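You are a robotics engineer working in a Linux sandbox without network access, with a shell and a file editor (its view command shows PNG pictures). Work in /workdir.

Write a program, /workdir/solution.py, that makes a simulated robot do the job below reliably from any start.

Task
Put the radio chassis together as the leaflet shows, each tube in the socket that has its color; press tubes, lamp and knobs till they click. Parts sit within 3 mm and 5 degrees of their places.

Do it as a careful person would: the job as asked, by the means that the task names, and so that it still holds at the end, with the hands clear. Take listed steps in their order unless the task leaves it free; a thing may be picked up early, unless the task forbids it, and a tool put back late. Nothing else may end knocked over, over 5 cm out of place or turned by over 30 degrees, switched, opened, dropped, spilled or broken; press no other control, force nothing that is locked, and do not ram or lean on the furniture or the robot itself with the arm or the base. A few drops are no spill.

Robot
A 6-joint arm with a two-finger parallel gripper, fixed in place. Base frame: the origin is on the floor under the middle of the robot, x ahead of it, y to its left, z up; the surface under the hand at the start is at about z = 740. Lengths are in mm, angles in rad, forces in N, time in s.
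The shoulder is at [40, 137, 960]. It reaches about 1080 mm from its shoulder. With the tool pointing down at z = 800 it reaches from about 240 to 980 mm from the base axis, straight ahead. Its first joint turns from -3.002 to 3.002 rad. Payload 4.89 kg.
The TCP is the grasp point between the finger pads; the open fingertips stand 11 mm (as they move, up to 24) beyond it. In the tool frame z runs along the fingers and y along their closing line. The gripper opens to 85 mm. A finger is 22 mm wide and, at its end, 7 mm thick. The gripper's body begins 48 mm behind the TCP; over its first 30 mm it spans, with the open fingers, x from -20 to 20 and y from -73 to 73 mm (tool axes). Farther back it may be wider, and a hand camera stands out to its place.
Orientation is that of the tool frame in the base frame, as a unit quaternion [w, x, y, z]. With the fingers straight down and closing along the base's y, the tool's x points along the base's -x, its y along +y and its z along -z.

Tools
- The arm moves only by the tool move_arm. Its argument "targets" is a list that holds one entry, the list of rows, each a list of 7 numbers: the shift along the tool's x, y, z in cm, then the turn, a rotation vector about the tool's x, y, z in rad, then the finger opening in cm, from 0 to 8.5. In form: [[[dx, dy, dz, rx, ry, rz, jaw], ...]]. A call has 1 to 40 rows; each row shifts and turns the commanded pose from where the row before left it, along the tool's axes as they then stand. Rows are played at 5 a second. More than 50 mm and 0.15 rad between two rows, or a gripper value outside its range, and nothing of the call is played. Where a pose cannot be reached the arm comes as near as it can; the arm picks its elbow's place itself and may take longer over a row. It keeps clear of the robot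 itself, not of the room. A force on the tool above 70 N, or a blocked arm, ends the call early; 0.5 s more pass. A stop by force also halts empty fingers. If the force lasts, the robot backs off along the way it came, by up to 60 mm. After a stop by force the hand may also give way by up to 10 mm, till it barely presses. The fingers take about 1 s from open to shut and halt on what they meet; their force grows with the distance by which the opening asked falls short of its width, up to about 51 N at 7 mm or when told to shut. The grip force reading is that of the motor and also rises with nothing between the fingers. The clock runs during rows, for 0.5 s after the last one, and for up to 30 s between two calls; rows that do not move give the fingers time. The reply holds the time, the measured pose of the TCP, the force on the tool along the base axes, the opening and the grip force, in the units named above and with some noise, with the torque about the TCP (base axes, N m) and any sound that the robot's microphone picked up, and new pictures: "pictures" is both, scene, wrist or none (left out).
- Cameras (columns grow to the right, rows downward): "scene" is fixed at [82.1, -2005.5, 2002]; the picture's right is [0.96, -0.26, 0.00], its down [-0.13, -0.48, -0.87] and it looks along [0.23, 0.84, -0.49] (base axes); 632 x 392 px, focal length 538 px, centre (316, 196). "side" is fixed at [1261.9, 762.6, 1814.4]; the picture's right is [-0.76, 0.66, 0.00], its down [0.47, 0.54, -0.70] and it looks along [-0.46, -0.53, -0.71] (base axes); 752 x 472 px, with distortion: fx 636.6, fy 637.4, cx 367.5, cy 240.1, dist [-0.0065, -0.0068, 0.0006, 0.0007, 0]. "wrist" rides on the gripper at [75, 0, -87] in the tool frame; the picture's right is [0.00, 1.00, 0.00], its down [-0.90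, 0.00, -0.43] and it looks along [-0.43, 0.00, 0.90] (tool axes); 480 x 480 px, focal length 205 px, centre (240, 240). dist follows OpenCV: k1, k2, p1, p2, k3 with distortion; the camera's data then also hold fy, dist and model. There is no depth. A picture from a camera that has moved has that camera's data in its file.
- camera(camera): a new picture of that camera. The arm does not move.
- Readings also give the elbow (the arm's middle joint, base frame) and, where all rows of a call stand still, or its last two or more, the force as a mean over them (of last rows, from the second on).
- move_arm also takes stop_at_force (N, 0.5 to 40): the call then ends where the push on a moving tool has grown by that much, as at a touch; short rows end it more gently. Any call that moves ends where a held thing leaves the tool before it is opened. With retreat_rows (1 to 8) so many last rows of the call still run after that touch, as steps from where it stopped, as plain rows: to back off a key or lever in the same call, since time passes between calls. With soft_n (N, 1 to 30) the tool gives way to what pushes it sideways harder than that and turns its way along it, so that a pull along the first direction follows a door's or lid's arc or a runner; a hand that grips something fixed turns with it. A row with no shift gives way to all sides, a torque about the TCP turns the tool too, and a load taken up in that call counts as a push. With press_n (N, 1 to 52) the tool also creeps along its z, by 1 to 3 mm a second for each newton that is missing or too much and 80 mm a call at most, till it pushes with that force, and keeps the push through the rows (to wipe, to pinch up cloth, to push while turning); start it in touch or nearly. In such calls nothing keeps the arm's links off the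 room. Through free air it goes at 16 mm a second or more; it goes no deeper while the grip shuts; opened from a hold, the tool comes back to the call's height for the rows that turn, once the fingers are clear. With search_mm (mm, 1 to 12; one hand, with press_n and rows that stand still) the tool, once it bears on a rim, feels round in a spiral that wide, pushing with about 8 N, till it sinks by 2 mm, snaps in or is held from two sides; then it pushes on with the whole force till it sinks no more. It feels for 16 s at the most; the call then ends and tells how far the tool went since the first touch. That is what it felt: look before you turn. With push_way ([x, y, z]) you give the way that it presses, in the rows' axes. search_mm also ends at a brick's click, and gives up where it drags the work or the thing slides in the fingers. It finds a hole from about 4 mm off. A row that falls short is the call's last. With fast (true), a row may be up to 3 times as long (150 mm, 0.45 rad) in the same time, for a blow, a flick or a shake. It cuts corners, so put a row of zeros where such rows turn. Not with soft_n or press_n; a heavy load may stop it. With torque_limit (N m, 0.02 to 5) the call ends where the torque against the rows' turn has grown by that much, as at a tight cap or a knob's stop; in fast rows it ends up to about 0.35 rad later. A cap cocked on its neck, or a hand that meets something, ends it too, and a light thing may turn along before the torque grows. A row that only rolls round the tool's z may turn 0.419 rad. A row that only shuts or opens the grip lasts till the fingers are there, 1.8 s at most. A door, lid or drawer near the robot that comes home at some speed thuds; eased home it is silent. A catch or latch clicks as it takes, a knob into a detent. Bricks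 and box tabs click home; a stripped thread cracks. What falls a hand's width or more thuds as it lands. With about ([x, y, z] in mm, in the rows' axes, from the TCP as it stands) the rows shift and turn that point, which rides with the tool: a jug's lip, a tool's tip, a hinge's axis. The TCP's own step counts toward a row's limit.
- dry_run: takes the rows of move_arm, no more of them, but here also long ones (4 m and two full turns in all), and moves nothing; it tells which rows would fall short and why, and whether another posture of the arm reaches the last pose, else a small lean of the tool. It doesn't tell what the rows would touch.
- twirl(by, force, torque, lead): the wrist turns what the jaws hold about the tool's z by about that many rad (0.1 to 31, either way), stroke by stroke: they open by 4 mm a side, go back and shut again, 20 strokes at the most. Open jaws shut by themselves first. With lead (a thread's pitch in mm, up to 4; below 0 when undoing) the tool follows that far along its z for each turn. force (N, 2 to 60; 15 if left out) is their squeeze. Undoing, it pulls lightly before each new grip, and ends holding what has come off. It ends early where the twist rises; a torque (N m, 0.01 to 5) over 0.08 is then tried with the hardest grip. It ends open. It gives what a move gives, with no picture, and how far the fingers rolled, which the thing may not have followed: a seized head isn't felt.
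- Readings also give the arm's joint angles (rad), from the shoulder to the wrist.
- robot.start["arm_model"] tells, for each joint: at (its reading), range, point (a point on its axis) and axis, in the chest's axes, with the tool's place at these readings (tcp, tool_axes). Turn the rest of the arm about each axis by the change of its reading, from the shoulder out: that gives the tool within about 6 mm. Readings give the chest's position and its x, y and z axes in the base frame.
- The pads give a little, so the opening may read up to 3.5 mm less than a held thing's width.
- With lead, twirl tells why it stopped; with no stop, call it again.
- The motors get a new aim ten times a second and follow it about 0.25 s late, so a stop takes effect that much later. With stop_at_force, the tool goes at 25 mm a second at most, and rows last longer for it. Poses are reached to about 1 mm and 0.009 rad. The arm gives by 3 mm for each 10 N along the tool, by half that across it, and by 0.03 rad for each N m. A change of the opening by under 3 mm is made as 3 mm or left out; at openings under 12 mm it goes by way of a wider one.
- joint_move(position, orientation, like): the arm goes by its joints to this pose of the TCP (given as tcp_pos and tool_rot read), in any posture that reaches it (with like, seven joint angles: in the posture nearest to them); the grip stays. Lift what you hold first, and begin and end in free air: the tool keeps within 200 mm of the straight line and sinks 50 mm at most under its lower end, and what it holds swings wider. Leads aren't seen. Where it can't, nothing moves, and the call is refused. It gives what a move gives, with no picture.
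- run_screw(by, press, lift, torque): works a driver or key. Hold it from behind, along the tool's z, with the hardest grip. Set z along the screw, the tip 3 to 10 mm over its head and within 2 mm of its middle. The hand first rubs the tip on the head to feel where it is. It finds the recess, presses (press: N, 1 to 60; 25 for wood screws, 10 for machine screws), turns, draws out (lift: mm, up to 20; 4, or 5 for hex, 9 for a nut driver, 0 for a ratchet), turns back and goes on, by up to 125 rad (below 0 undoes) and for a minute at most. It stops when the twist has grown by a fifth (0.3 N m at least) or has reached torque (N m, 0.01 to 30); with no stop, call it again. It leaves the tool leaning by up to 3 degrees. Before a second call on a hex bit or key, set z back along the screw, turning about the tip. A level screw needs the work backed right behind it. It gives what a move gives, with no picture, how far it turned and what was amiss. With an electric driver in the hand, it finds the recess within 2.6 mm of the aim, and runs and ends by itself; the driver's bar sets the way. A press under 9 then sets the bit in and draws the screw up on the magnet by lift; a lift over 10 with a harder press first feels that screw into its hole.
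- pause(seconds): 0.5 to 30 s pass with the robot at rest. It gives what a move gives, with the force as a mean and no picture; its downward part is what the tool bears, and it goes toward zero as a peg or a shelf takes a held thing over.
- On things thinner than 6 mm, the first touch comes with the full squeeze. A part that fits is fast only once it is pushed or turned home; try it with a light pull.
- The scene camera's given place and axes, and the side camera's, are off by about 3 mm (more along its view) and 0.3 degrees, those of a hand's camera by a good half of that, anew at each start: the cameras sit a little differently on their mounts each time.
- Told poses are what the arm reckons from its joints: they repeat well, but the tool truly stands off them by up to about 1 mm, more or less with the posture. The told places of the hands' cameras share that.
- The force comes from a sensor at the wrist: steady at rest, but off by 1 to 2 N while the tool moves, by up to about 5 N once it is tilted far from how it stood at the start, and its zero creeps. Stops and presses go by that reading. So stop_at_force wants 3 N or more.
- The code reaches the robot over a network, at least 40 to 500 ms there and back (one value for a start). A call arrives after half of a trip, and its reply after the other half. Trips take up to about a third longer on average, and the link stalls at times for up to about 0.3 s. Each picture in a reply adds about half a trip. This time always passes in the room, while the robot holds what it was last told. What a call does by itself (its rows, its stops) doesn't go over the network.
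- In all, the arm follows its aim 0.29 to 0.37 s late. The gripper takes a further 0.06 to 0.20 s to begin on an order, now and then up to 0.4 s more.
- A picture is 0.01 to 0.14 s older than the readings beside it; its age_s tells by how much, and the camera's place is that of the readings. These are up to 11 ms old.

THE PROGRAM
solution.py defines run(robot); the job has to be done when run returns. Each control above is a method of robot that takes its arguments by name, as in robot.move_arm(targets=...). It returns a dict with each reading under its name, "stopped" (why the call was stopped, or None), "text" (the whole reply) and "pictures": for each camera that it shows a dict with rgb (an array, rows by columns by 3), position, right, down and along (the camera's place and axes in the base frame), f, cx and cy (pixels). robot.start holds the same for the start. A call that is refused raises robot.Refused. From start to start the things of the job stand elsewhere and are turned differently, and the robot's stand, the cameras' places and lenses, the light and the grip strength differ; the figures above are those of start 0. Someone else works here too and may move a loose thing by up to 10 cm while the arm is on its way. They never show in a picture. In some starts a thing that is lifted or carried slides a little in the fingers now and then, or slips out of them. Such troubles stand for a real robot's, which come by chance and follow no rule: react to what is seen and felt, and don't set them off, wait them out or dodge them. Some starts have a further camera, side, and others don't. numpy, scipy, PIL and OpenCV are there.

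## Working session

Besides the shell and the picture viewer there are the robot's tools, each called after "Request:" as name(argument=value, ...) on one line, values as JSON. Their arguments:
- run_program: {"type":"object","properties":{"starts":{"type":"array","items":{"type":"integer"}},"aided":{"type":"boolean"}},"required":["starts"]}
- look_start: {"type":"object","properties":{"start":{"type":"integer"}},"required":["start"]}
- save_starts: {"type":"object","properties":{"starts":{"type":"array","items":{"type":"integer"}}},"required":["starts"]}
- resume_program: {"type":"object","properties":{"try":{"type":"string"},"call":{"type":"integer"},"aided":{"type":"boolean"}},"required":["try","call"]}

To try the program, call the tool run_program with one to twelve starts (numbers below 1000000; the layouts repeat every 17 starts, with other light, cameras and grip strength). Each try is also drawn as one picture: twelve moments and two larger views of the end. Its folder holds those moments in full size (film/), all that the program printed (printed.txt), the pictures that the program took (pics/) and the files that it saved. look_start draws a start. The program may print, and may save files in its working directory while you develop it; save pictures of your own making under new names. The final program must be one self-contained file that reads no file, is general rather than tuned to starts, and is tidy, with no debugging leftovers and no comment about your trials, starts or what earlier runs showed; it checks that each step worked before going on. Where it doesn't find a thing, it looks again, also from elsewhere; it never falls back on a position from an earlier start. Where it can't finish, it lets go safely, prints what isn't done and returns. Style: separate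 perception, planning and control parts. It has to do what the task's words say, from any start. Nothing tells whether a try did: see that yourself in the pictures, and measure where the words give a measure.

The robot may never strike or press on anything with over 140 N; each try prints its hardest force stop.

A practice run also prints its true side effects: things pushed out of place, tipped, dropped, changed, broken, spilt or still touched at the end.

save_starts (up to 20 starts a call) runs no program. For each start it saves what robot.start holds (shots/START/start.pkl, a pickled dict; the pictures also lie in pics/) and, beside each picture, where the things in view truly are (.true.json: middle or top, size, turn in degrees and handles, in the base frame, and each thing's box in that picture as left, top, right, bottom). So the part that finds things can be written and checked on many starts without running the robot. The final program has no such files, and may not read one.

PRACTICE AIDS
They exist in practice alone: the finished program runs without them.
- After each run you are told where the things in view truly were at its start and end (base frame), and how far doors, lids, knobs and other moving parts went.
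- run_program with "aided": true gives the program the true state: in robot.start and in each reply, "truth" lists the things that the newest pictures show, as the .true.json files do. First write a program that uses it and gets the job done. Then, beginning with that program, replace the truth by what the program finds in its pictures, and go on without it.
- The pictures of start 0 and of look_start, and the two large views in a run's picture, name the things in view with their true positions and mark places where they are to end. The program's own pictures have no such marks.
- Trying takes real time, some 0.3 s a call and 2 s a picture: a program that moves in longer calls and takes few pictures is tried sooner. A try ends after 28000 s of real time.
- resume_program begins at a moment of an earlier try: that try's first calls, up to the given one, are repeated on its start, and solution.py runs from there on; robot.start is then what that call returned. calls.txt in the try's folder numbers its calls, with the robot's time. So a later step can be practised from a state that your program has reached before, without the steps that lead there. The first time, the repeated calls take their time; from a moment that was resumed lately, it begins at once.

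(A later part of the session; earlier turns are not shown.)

```bash
cd /workdir && ls -la . src dev && wc -l src/* && cat src/a_geometry.py
```

```text
.:
total 9196
drwxr-xr-x  8 agent agent    4096 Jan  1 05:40 .
drwxr-xr-x 22 root  root     4096 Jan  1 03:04 ..
drwxr-xr-x  2 agent agent    4096 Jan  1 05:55 dev
-rw-r--r--  1 agent agent 2746196 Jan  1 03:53 m0.png
-rw-r--r--  1 agent agent 2837388 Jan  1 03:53 m1.png
-rw-r--r--  1 agent agent 2319727 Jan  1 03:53 m2.png
drwxr-xr-x  2 agent agent    4096 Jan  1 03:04 pics
drwxr-xr-x 25 agent agent    4096 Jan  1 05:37 runs
drwxr-xr-x 37 agent agent    4096 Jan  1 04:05 shots
-rw-r--r--  1 agent agent    4385 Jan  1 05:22 solution.py
drwxr-xr-x  2 agent agent    4096 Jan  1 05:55 src
drwxr-xr-x  3 agent agent    4096 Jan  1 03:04 start0
-rw-r--r--  1 agent agent     702 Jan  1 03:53 summ.py
-rw-r--r--  1 agent agent  948468 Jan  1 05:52 v.png
-rw-r--r--  1 agent agent  504109 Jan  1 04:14 v2.png

dev:
total 34784
drwxr-xr-x 2 agent agent     4096 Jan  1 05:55 .
drwxr-xr-x 8 agent agent     4096 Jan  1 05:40 ..
-rw-r--r-- 1 agent agent     3257 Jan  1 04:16 base.py
-rw-r--r-- 1 agent agent     5630 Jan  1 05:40 cal.pkl
-rw-r--r-- 1 agent agent   475372 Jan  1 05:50 cand0.pkl
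-rw-r--r-- 1 agent agent   417208 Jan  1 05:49 cand1.pkl
-rw-r--r-- 1 agent agent     1768 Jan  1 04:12 chassis.json
-rw-r--r-- 1 agent agent     1723 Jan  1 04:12 chassis2.json
-rw-r--r-- 1 agent agent 34502248 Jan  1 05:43 colours.pkl
-rw-r--r-- 1 agent agent     1663 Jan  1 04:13 crops.py
-rw-r--r-- 1 agent agent      596 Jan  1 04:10 geo.py
-rw-r--r-- 1 agent agent    89769 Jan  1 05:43 labels.pkl
-rw-r--r-- 1 agent agent     1779 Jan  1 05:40 lib.py
-rw-r--r-- 1 agent agent      620 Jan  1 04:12 m2.py
-rw-r--r-- 1 agent agent      760 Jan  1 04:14 m3.py
-rw-r--r-- 1 agent agent      758 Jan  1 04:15 m4.py
-rw-r--r-- 1 agent agent     2407 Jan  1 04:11 m_chassis.py
-rw-r--r-- 1 agent agent     5712 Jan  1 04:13 m_parts.py
-rw-r--r-- 1 agent agent     7010 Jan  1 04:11 meas.py
-rw-r--r-- 1 agent agent      566 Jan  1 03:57 mont.py
-rw-r--r-- 1 agent agent      764 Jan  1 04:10 sm.py
-rw-r--r-- 1 agent agent      551 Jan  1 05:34 sv.py
-rw-r--r-- 1 agent agent      767 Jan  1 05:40 t1.py
-rw-r--r-- 1 agent agent     1914 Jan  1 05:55 t10.py
-rw-r--r-- 1 agent agent     2924 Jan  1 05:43 t2.py
-rw-r--r-- 1 agent agent      388 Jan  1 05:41 t3.py
-rw-r--r-- 1 agent agent     3372 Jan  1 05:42 t4.py
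-rw-r--r-- 1 agent agent     1722 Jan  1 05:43 t5.py
-rw-r--r-- 1 agent agent     1630 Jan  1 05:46 t6.py
-rw-r--r-- 1 agent agent     1655 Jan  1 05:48 t7.py
-rw-r--r-- 1 agent agent     1154 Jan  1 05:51 t8.py
-rw-r--r-- 1 agent agent      710 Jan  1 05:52 t9.py

src:
total 76
drwxr-xr-x 2 agent agent  4096 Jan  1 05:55 .
drwxr-xr-x 8 agent agent  4096 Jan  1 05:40 ..
-rw-r--r-- 1 agent agent 11246 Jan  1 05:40 a_geometry.py
-rw-r--r-- 1 agent agent 11517 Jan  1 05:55 b_models.py
-rw-r--r-- 1 agent agent 24442 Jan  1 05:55 c_perception.py
-rw-r--r-- 1 agent agent 13835 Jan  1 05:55 d_planning.py
-rw-r--r-- 1 agent agent   600 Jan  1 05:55 z_dev.py
  255 src/a_geometry.py
  237 src/b_models.py
  435 src/c_perception.py
  248 src/d_planning.py
    9 src/z_dev.py
 1184 total
"""Puts the radio chassis together as its leaflet shows.

The file has five sections: geometry, the models of the kit and the hand, perception, planning and
control. Poses are 4 x 4 matrices in the base frame; lengths are in mm and angles in rad.
"""
from dataclasses import dataclass, field
from functools import lru_cache
from itertools import product

import cv2
import numpy as np
from scipy import ndimage
from scipy.spatial import cKDTree
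from scipy.spatial.transform import Rotation

# ======================================================================================
# Geometry
# ======================================================================================

UP = np.array([0.0, 0.0, 1.0])
X, Y, Z = np.eye(3)


def frame(rotation=np.eye(3), origin=(0.0, 0.0, 0.0)):
    """Poses from rotations and origins; leading axes are broadcast."""
    rotation, origin = np.asarray(rotation, float), np.asarray(origin, float)
    pose = np.zeros(np.broadcast_shapes(rotation.shape[:-2], origin.shape[:-1]) + (4, 4))
    pose[..., :3, :3], pose[..., :3, 3], pose[..., 3, 3] = rotation, origin, 1.0
    return pose


def shift(x=0.0, y=0.0, z=0.0):
    return frame(origin=np.stack(np.broadcast_arrays(x, y, z), -1))


def turn(vector):
    """Poses that turn by these rotation vectors."""
    vector = np.asarray(vector, float)
    return frame(Rotation.from_rotvec(vector.reshape(-1, 3)).as_matrix().reshape(vector.shape + (3,)))


def about(axis, angle):
    return turn(np.multiply.outer(angle, axis))


def rotation_vector(pose):
    rotation = pose[..., :3, :3]
    return Rotation.from_matrix(rotation.reshape(-1, 3, 3)).as_rotvec().reshape(rotation.shape[:-1])


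def inverse(pose):
    back = np.swapaxes(pose[..., :3, :3], -1, -2)
    return frame(back, -(back @ pose[..., :3, 3:])[..., 0])


def rotate(pose, vectors):
    return vectors @ np.swapaxes(pose[..., :3, :3], -1, -2)


def apply(pose, points):
    points = np.asarray(points, float)
    return rotate(pose, points) + (pose[..., :3, 3] if points.ndim == 1 else pose[..., None, :3, 3])


def moved(pose, offset):
    """The pose shifted along the base axes."""
    return frame(origin=offset) @ pose


def turned(pose, vector, pivot):
    """The pose turned by a rotation vector about a point, both in the base frame."""
    return frame(origin=pivot) @ turn(vector) @ frame(origin=-np.asarray(pivot)) @ pose


def length(vectors):
    return np.linalg.norm(vectors, axis=-1)


def unit(vectors):
    return vectors / np.maximum(length(vectors), 1e-9)[..., None]


def dot(a, b):
    return (a * b).sum(-1)


def angle_between(a, b):
    return np.arctan2(length(np.cross(a, b)), dot(a, b))


def spread(low, high, step):
    """The middles of equal pieces of an interval, about a step long."""
    count = max(1, round((high - low) / step))
    return low + (np.arange(count) + 0.5) * (high - low) / count


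def circle(radius, step):
    angles = spread(0, 2 * np.pi, min(step / max(radius, 1e-6), np.pi / 5))
    return np.stack([np.cos(angles), np.sin(angles), 0 * angles], 1)


def slab(start, step, low, high):
    """The range of t within 0..1 for which start + t * step lies between low and high on all axes."""
    step = np.where(np.abs(step) < 1e-9, 1e-9, step)
    first, second = (low - start) / step, (high - start) / step
    return (np.maximum(np.minimum(first, second).max(-1), 0.0),
            np.minimum(np.maximum(first, second).min(-1), 1.0))


class Box:
    """A box along the axes of its frame; `cavity` is a box that is cut out of it."""

    def __init__(self, low, high, colour, cavity=None, at=np.eye(4)):
        self.low, self.high = np.minimum(low, high).astype(float), np.maximum(low, high).astype(float)
        self.colour, self.cavity, self.at, self.back = colour, cavity, at, inverse(at)

    def holds(self, points, margin=0.0):
        return np.all((points > self.low - margin) & (points < self.high + margin), -1)

    def blocks(self, start, step, skin):
        enter, leave = slab(start, step, self.low + skin, self.high - skin)
        hit = enter < leave
        if self.cavity:
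            hit &= ~(self.cavity.holds(start + enter[:, None] * step, skin)
                     & self.cavity.holds(start + leave[:, None] * step, skin))
        return hit

    def hollowed(self, sample, step, sign):
        """Samples of this box less its cavity, together with those of the cavity's walls."""
        points, vectors = sample(self, step)
        if not self.cavity:
            return points, vectors
        walls = Box(np.maximum(self.low, self.cavity.low), np.minimum(self.high, self.cavity.high), None)
        inner, inner_vectors = sample(walls, step)
        keep, inner_keep = ~self.cavity.holds(points, -0.01), ~self.cavity.holds(inner, -0.01)
        return (np.vstack([points[keep], inner[inner_keep]]),
                np.vstack([vectors[keep], sign * inner_vectors[inner_keep]]))

    def lattice(self, step, fixed):
        """Points spread over the box, with the coordinates in `fixed` set to the values given."""
        ranges = [[fixed[k]] if k in fixed else spread(self.low[k], self.high[k], step) for k in range(3)]
        return np.stack(np.meshgrid(*ranges), -1).reshape(-1, 3)

    def plain_faces(self, step):
        faces = [(self.lattice(step, {k: side[k]}), sign * np.eye(3)[k])
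                 for k in range(3) for sign, side in ((-1, self.low), (1, self.high))]
        return np.vstack([p for p, _ in faces]), np.vstack([0 * p + n for p, n in faces])

    def plain_edges(self, step):
        lines = [(self.lattice(step, {(k + 1) % 3: a[(k + 1) % 3], (k + 2) % 3: b[(k + 2) % 3]}), np.eye(3)[k])
                 for k in range(3) for a, b in product((self.low, self.high), repeat=2)]
        return np.vstack([p for p, _ in lines]), np.vstack([0 * p + t for p, t in lines])

    def faces(self, step):
        return self.hollowed(Box.plain_faces, step, -1)

    def edges(self, step):
        return self.hollowed(Box.plain_edges, step, 1)

    def sections(self, step):
        return np.zeros((0, 8))


class Cone:
    """A cone stump round the z axis of its frame. `rims` tells which of its ends show as edges."""

    def __init__(self, heights, radii, colour, bore=0.0, at=np.eye(4), rims=(True, True)):
        self.heights, self.radii = np.array(heights, float), np.array(radii, float) * np.ones(2)
        self.colour, self.bore, self.at, self.back, self.rims = colour, bore, at, inverse(at), rims
        self.slope = (self.radii[1] - self.radii[0]) / (self.heights[1] - self.heights[0])

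    def radius(self, z):
        return self.radii[0] + self.slope * (z - self.heights[0])

    def blocks(self, start, step, skin):
        enter, leave = slab(start[:, 2:], step[:, 2:], self.heights[0] + skin / 4, self.heights[1] - skin / 4)
        radius, growth = self.radius(start[:, 2]) - skin, self.slope * step[:, 2]
        start, step = start[:, :2], step[:, :2]
        curvature = np.maximum(dot(step, step) - growth ** 2, 1e-9)
        nearest = np.clip((radius * growth - dot(start, step)) / curvature, enter, leave)
        t = np.stack([enter, nearest, leave])
        distance = length(start + t[..., None] * step)
        hit = (enter < leave) & np.any(distance < radius + t * growth, 0)
        return hit & (distance.max(0) > self.bore + skin) if self.bore else hit

    def faces(self, step):
        rings = [(z, self.radius(z), 1, -self.slope) for z in spread(*self.heights, step / np.hypot(1, self.slope))]
        rings += [(z, self.bore, -1, 0) for z in spread(*self.heights, step) if self.bore]
        rings += [(z, r, 0, sign) for z, outer, sign in zip(self.heights, self.radii, (-1, 1))
                  for r in spread(self.bore, outer, step)]
        return (np.vstack([r * circle(r, step) + z * Z for z, r, _, _ in rings]),
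                unit(np.vstack([out * circle(r, step) + up * Z for _, r, out, up in rings])))

    def edges(self, step):
        rings = [(z, r) for z, outer, shown in zip(self.heights, self.radii, self.rims) if shown
                 for r in (outer, self.bore) if r]
        none = [np.zeros((0, 3))]
        return (np.vstack(none + [r * circle(r, step) + z * Z for z, r in rings]),
                np.vstack(none + [np.cross(Z, circle(r, step)) for _, r in rings]))

    def sections(self, step):
        """Cuts across the axis as rows of middle, axis, radius and slope; they give the outline."""
        heights = spread(*self.heights, step) if np.ptp(self.heights) > 2.2 else []
        rows = [[*apply(self.at, z * Z), *self.at[:3, 2], self.radius(z), self.slope] for z in heights]
        return np.reshape(rows, (-1, 8))


def lathe(*profile):
    """Cones from a start (z, r) and further points (z, r, colour, whether an edge shows there)."""
    return [Cone((a[0], b[0]), (a[1], b[1]), b[2], rims=(a is profile[0], b[3]))
            for a, b in zip(profile, profile[1:])]


class Shape:
    """Solids that form one body, with points sampled on its faces and on its edges."""

    def __init__(self, solids, step=4.0):
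        self.solids = solids
        points, normals, colours = self.sample(lambda solid: solid.faces(step))
        free = ~self.blocks(points + 0.1 * normals, 0.01 * normals, 0.0)
        self.points, self.normals, self.colours = points[free], normals[free], colours[free]
        points, tangents, _ = self.sample(lambda solid: solid.edges(step))
        free = ~self.blocks(points, 0.01 * tangents, 0.3)
        self.edge_points, self.edge_tangents = points[free], tangents[free]
        self.sections = np.vstack([solid.sections(step) for solid in solids])
        self.cloud = np.vstack([self.points, self.edge_points])
        self.middle = (self.cloud.min(0) + self.cloud.max(0)) / 2
        self.radius = length(self.cloud - self.middle).max()

    def sample(self, method):
        samples = [(solid, *method(solid)) for solid in self.solids]
        return (np.vstack([apply(s.at, p) for s, p, _ in samples]),
                np.vstack([rotate(s.at, v) for s, _, v in samples]),
                np.concatenate([np.full(len(p), s.colour) for s, p, _ in samples]))

    def blocks(self, start, step, skin=0.2):
        """Which of the segments from start to start + step pass deeper than `skin` through the body."""
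        hit = np.zeros(len(start), bool)
        for solid in self.solids:
            hit |= solid.blocks(apply(solid.back, start), rotate(solid.back, step), skin)
        return hit

    def outline(self, eye):
        """Points and tangents of the edges and of the outline seen from `eye` (own frame)."""
        middle, axis, radius, slope = np.split(self.sections, [3, 6, 7], 1)
        along = dot(eye - middle, axis)[:, None]
        across = eye - middle - along * axis
        cosine = (radius + slope * along) / np.maximum(length(across), 1e-6)[:, None]
        seen = np.abs(cosine[:, 0]) < 1
        sine = np.sqrt(np.maximum(1 - cosine ** 2, 0))
        sides = [cosine * unit(across) + sign * sine * np.cross(axis, unit(across)) for sign in (-1, 1)]
        return (np.vstack([self.edge_points] + [(middle + radius * side)[seen] for side in sides]),
                np.vstack([self.edge_tangents] + [unit(axis + slope * side)[seen] for side in sides]))
```

```bash
cd /workdir && cat src/b_models.py
```

```text
# ======================================================================================
# Models of the kit and of the hand
# ======================================================================================
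# A part's frame has z up and x to the back as the part sits on the chassis, and its origin in the
# middle of its foot. The chassis has x to its back, y to its left and its origin on the table.

DECK = 40.0
SOCKETS = {'green': (4, -120), 'red': (4, 0), 'gold': (4, 120), 'black': (62, -16), 'white': (62, 120)}
CAPACITOR_RING, LAMP_RING = (62, 52), (-56, -10)
CAN_FRAMES = (4, -60), (4, 60)
SHAFTS = (-63, -114), (-63, -52), (-63, 26)
SPEAKER_SLOTS = (-72.2, 100.05)


# log(red / green), log(blue / green) and log(brightness) of the materials, less those of the table.
GREY = np.array([0.11, 0.19])
COLOURS = {
    'wood': (0.33, -0.15, 0.0), 'dark wood': (0.38, -0.13, -0.25), 'steel': (0.14, 0.01, -0.1),
    'aluminium': (0.11, 0.16, 0.3), 'rim': (0.11, 0.14, 0.3), 'brass': (0.33, -0.55, -0.4),
    'copper': (0.68, -0.6, -0.6), 'iron': (0.13, 0.15, -1.15), 'bakelite': (0.42, -0.1, -1.15),
    'getter': (0.09, 0.2, -0.45), 'red': (1.08, -0.1, -0.7), 'green': (-0.45, -0.27, -0.65),
    'gold': (0.34, -0.66, -0.3), 'white': (0.11, 0.19, 0.35), 'black': (0.13, 0.15, -1.05),
    'blue': (-0.17, 0.64, -0.8), 'amber': (0.54, -0.72, -0.1), 'gasket': (0.12, 0.2, -0.2),
    'paper': (0.15, 0.21, -0.95), 'board': (0.34, -0.01, -0.4), 'ivory': (0.16, 0.0, 0.5),
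    'scale': (0.42, -0.55, 0.05), 'hole': (0.2, 0.0, -0.8)}


def slots(x, y, z, height, colour):
    """The two upright channels that hold the speaker's panel."""
    return [Box((-6.3, s * 35.75, 0), (6.3, s * 44.95, height), colour, at=shift(x, y, z),
                cavity=Box((-3.4, 0, -5), (3.4, s * 41.8, height + 5), None)) for s in (-1, 1)]


def chassis_shape():
    def ring(place, radius, bore, height, colour):
        return Cone((0, height), radius, colour, bore, shift(*place, DECK))

    solids = [Box((-88.8, -147.4, 0), (88.8, 151, DECK), 'steel'),
              Box((40.3, -137, DECK), (83.5, -72, DECK + 38.6), 'iron'),
              Box((47, -124, DECK + 38.6), (77, -85, DECK + 50), 'iron'),
              ring(CAPACITOR_RING, 14.5, 10.85, 11, 'blue'), ring(LAMP_RING, 8, 4.9, 7, 'brass')]
    solids += [ring(place, 17.5, 13.75, 10.2, colour) for colour, place in SOCKETS.items()]
    solids += [Box((-17.7, -17.7, 0), (17.7, 17.7, 8), 'bakelite', at=shift(*place, DECK),
                   cavity=Box((-14.87, -14.87, -5), (14.87, 14.87, 15), None)) for place in CAN_FRAMES]
    for place in SHAFTS:
        at = shift(*place, DECK)
        solids += [Cone((0, 31.2), 4.8, 'brass', at=at, rims=(True, False)), Cone((31.2, 33), 11, 'brass', at=at),
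                   Cone((33, 49.2), 3, 'steel', at=at, rims=(True, False)),
                   Cone((49.2, 51), (3, 1.5), 'steel', at=at, rims=(False, False))]
    return Shape(solids + slots(*SPEAKER_SLOTS, DECK, 31.4, 'steel'))


def tube_tray_shape():
    solids = [Box((-100.5, -110, 0), (100.5, 110, 6), 'wood'), Box((-80, -14, 6), (-52, 14, 12.8), 'dark wood')]
    return Shape(solids + [Box((x - 22, -100, 6), (x + 22, 100, 14), 'dark wood') for x in (9, 79)], 2.5)


def parts_tray_shape():
    solids = [Box((-105, -115, 0), (105, 115, 6), 'wood'), Box((-15, -60, 6), (15, 60, 18), 'dark wood')]
    return Shape(solids + slots(62.5, 58, 6, 28, 'dark wood'), 2.5)


def tube_shape(colour, height, radius, belly, neck):
    rise = height - neck[0]
    return Shape(lathe((0, 11.7), (3.4, 12.5, 'bakelite', True), (7.1, 12.5, 'brass', True),
                       (20.5, 12.4, 'bakelite', True), (belly[0], radius, colour, False),
                       (belly[1], radius, colour, False), (*neck, colour, True),
                       *[(neck[0] + rise * np.sin(a), 11.5 * np.cos(a), 'getter', False) for a in (0.45, 0.9, 1.3)]))


def capacitor_shape():
    return Shape(lathe((0, 8.8), (1.8, 10.4, 'aluminium', True), (62, 10.4, 'blue', True),
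                       (66, 9.2, 'aluminium', True)), 3)


def lamp_shape():
    return Shape(lathe((0, 4.1), (10.8, 4.5, 'brass', True), (15, 6.8, 'amber', False),
                       (25, 6.8, 'amber', False), (29.5, 4.7, 'amber', True)), 2)


def shield_shape():
    return Shape([Cone((0, 1), 20.55, 'rim', 18.05, rims=(True, False)),
                  Cone((1, 57), 20.55, 'mirror', 18.05, rims=(False, False)),
                  Cone((57, 58), 20.55, 'rim', 18.05, rims=(False, True))])


def knob_shape(radius, cap):
    return Shape(lathe((0, radius), (15, radius, 'bakelite', False), (16.6, radius - 1.5, 'bakelite', False))
                 + [Cone((15.5, 17.2), cap, 'brass', rims=(False, True))], 3)


def can_shape():
    return Shape([Box((-13.3, -13.3, 0.6), (13.3, 13.3, 59.4), 'copper'),
                  Cone((58.5, 60.4), 3.8, 'hole', rims=(False, True))], 3.5)


def speaker_shape():
    at, face = shift(z=37) @ about(Y, np.pi / 2), (True, False)
    return Shape([Box((-2.4, -40.75, 0), (2.4, 40.75, 84), 'board'), Cone((-2.6, -1), 33, 'gasket', 29, at, face),
                  Cone((-2.6, -1), 29, 'paper', 7.3, at, (False, False)), Cone((-2.6, -1), 7.3, 'gasket', 0, at, face),
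                  Cone((2.4, 16.7), (31, 13.6), 'steel', at=at), Cone((16.7, 28.3), 12.2, 'iron', at=at)])


def dial_shape():
    return Shape([Box((-25, -88, 0), (25, 88, 5), 'ivory'), Box((7, -83, 4), (21, 83, 5.2), 'scale')]
                 + [Cone((4, 5.2), 3.6, 'hole', at=shift(-5, y), rims=(False, True)) for y in (-70, -8, 70)])


def finger_reach(opening):
    """How far the fingertips stand beyond the TCP."""
    return np.sqrt(57.15 ** 2 - (opening / 2 - 4.9) ** 2) - 32.6


@lru_cache(None)
def hand_boxes(opening):
    """The gripper as boxes in the tool frame."""
    tip, inner = finger_reach(opening), opening / 2
    finger = [(11, inner, inner + 8, tip - 37.5, tip), (9, inner + 5, inner + 14, tip - 37.5, tip - 13),
              (19.5, inner + 1, inner + 15, tip - 66, tip - 38), (14, inner + 8, inner + 25, tip - 50, tip - 35),
              (14, inner + 8, inner + 32, -95, tip - 44)]
    boxes = [Box((-x, s * y0, z0), (x, s * y1, z1), None) for x, y0, y1, z0, z1 in finger for s in (-1, 1)]
    return boxes + [Box((-20, -max(inner + 8, 40), -100), (20, max(inner + 8, 40), -48), None),
                    Box((-38, -42, -145), (38, 42, -84), None)]


ATTACHMENTS = [Box((38, -17, -122), (100, 17, -78), None), Box((-59, -24, -119), (-38, 24, -79), None)]
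DOWN = frame(np.diag([-1.0, 1.0, -1.0]))
FULL_OPENING = 85


@dataclass(eq=False)
class Grasp:
    """A pose of the tool in a part's frame, the width that the fingers meet, and its drawbacks as a cost."""
    tool: np.ndarray
    width: float
    cost: float


def grasps(width, spots, leans, depths, offsets=(0,), cost=0.0):
    """Grasps that close along the y axes of `spots`, lean about them, and reach `depths` beyond them."""
    return [Grasp(spot @ about(Y, np.radians(lean)) @ DOWN @ shift(offset, 0, depth - finger_reach(width)), width,
                  cost + 0.1 * rank + (lean / 45) ** 2 + 0.5 * (1 - depth / max(depths)) + 0.06 * abs(offset))
            for (rank, spot), lean, depth, offset in product(enumerate(spots), leans, depths, offsets)]


@dataclass(eq=False)
class Thing:
    """Something on the table.

    `colour` is the material that marks it out, `rests` are the ways in which it can lie, and
    `symmetry` tells in how many turns about its z axis it is the same (0 if it is round).
    """
    name: str
    shape: Shape
    colour: str
    rests: list
    symmetry: int = 1
    grasps: list = field(default_factory=list)
    pose: np.ndarray = None

    @property
    def middle(self):
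        return apply(self.pose, self.shape.middle)

    def spun_like(self, pose, model):
        """`pose`, turned about its own z axis as near to `model` as the thing's symmetry allows."""
        between = inverse(pose) @ model
        angle = np.arctan2(between[1, 0] - between[0, 1], between[0, 0] + between[1, 1])
        if self.symmetry:
            angle = round(angle * self.symmetry / (2 * np.pi)) * 2 * np.pi / self.symmetry
        return pose @ about(Z, angle)


@dataclass(eq=False)
class Seat:
    """Where a part belongs: its foot in the chassis frame, and how far it slides in from above."""
    name: str
    place: tuple
    depth: float
    clicks: bool = False
    part: Thing = None


def tilts(*degrees):
    return list(about(Y, np.radians(degrees)))


def kit():
    """The loose parts, the easiest to tell first."""
    leans = (0, 15, -15, 30, -30, 45, -45, 60, 75, 90)
    quarter = about(Z, np.pi / 2)
    both = np.eye(4), about(Z, np.pi)

    def tube(colour, height, radius, belly, neck):
        return Thing(colour + ' tube', tube_shape(colour, height, radius, belly, neck), colour, tilts(0, 89), 0,
                     grasps(2 * radius, [shift(z=np.mean(belly))], leans, (4, 7, 11, 16), (0, 4, -4)))

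    def knob(name, radius, cap):
        return Thing(name, knob_shape(radius, cap), 'bakelite', tilts(0, 20), 0,
                     grasps(2 * radius + 0.6, [shift(z=9)], leans, (2, 4, 6.5)))

    def can():
        return Thing('coil can', can_shape(), 'copper', tilts(0, 90), 4,
                     grasps(28, [shift(z=44), shift(z=50)], leans, (4, 7, 11, 14)))

    def shield():
        return Thing('shield', shield_shape(), 'rim', tilts(0, 12), 0, grasps(40, [shift(z=47)], leans, (6, 12)))

    dial = grasps(50, [shift(y=y, z=2.5) @ quarter @ side for y in (0, 15, -15, 30, -30) for side in both],
                  (0, 15, -15), (4, 7))
    speaker = (grasps(4.8, [shift(z=77) @ quarter @ side for side in both], (0,), (6.5,))
               + grasps(81.5, [shift(z=z) @ side for z in (56, 64, 48) for side in both],
                        (0, 30, -30, 50, -50, 60, -60, 70, -70, 80, -80), (6, 10), cost=1.5))
    return [Thing('dial plate', dial_shape(), 'ivory', tilts(0), 1, dial),
            Thing('speaker', speaker_shape(), 'board', tilts(0, 127), 1, speaker), can(), can(),
            Thing('capacitor', capacitor_shape(), 'blue', tilts(0, 90), 0,
                  grasps(21, [shift(z=50)], leans, (4, 7, 11, 14), (0, 4, -4))),
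            tube('red', 78, 14.5, (41.6, 56), (65.9, 11.6)), tube('green', 66, 13.6, (36, 43.5), (53.7, 12)),
            tube('gold', 78, 14.5, (41.6, 56), (65.9, 11.6)), tube('white', 86, 17.6, (45, 63), (73.7, 12.1)),
            tube('black', 90, 18.9, (46.5, 66.8), (78, 11.9)),
            Thing('lamp', lamp_shape(), 'amber', tilts(0, 90), 0,
                  grasps(13.6, [shift(z=20)], leans, (2, 3.5, 5, 7), (0, 5, -5, 8, -8))),
            knob('large knob', 15.5, 8), knob('small knob', 12, 6.25), knob('small knob', 12, 6.25), shield(), shield()]


def leaflet():
    """The leaflet's steps, each a list of the seats that it fills."""
    return [[Seat('capacitor', (*CAPACITOR_RING, DECK + 2), 9)]
            + [Seat('coil can', (*place, DECK + 2), 6) for place in CAN_FRAMES],
            [Seat(colour + ' tube', (*place, DECK + 2), 8.2, True) for colour, place in SOCKETS.items()],
            [Seat('shield', (*SOCKETS[colour], DECK), 80) for colour in ('red', 'gold')],
            [Seat('lamp', (*LAMP_RING, DECK + 2), 5, True), Seat('speaker', (*SPEAKER_SLOTS, DECK), 31.4)],
            [Seat('dial plate', (-58, -44, DECK + 33), 18)],
            [Seat(name, (*place, DECK + 39), 12, True)
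             for name, place in zip(('small knob', 'large knob', 'small knob'), SHAFTS)]]
```

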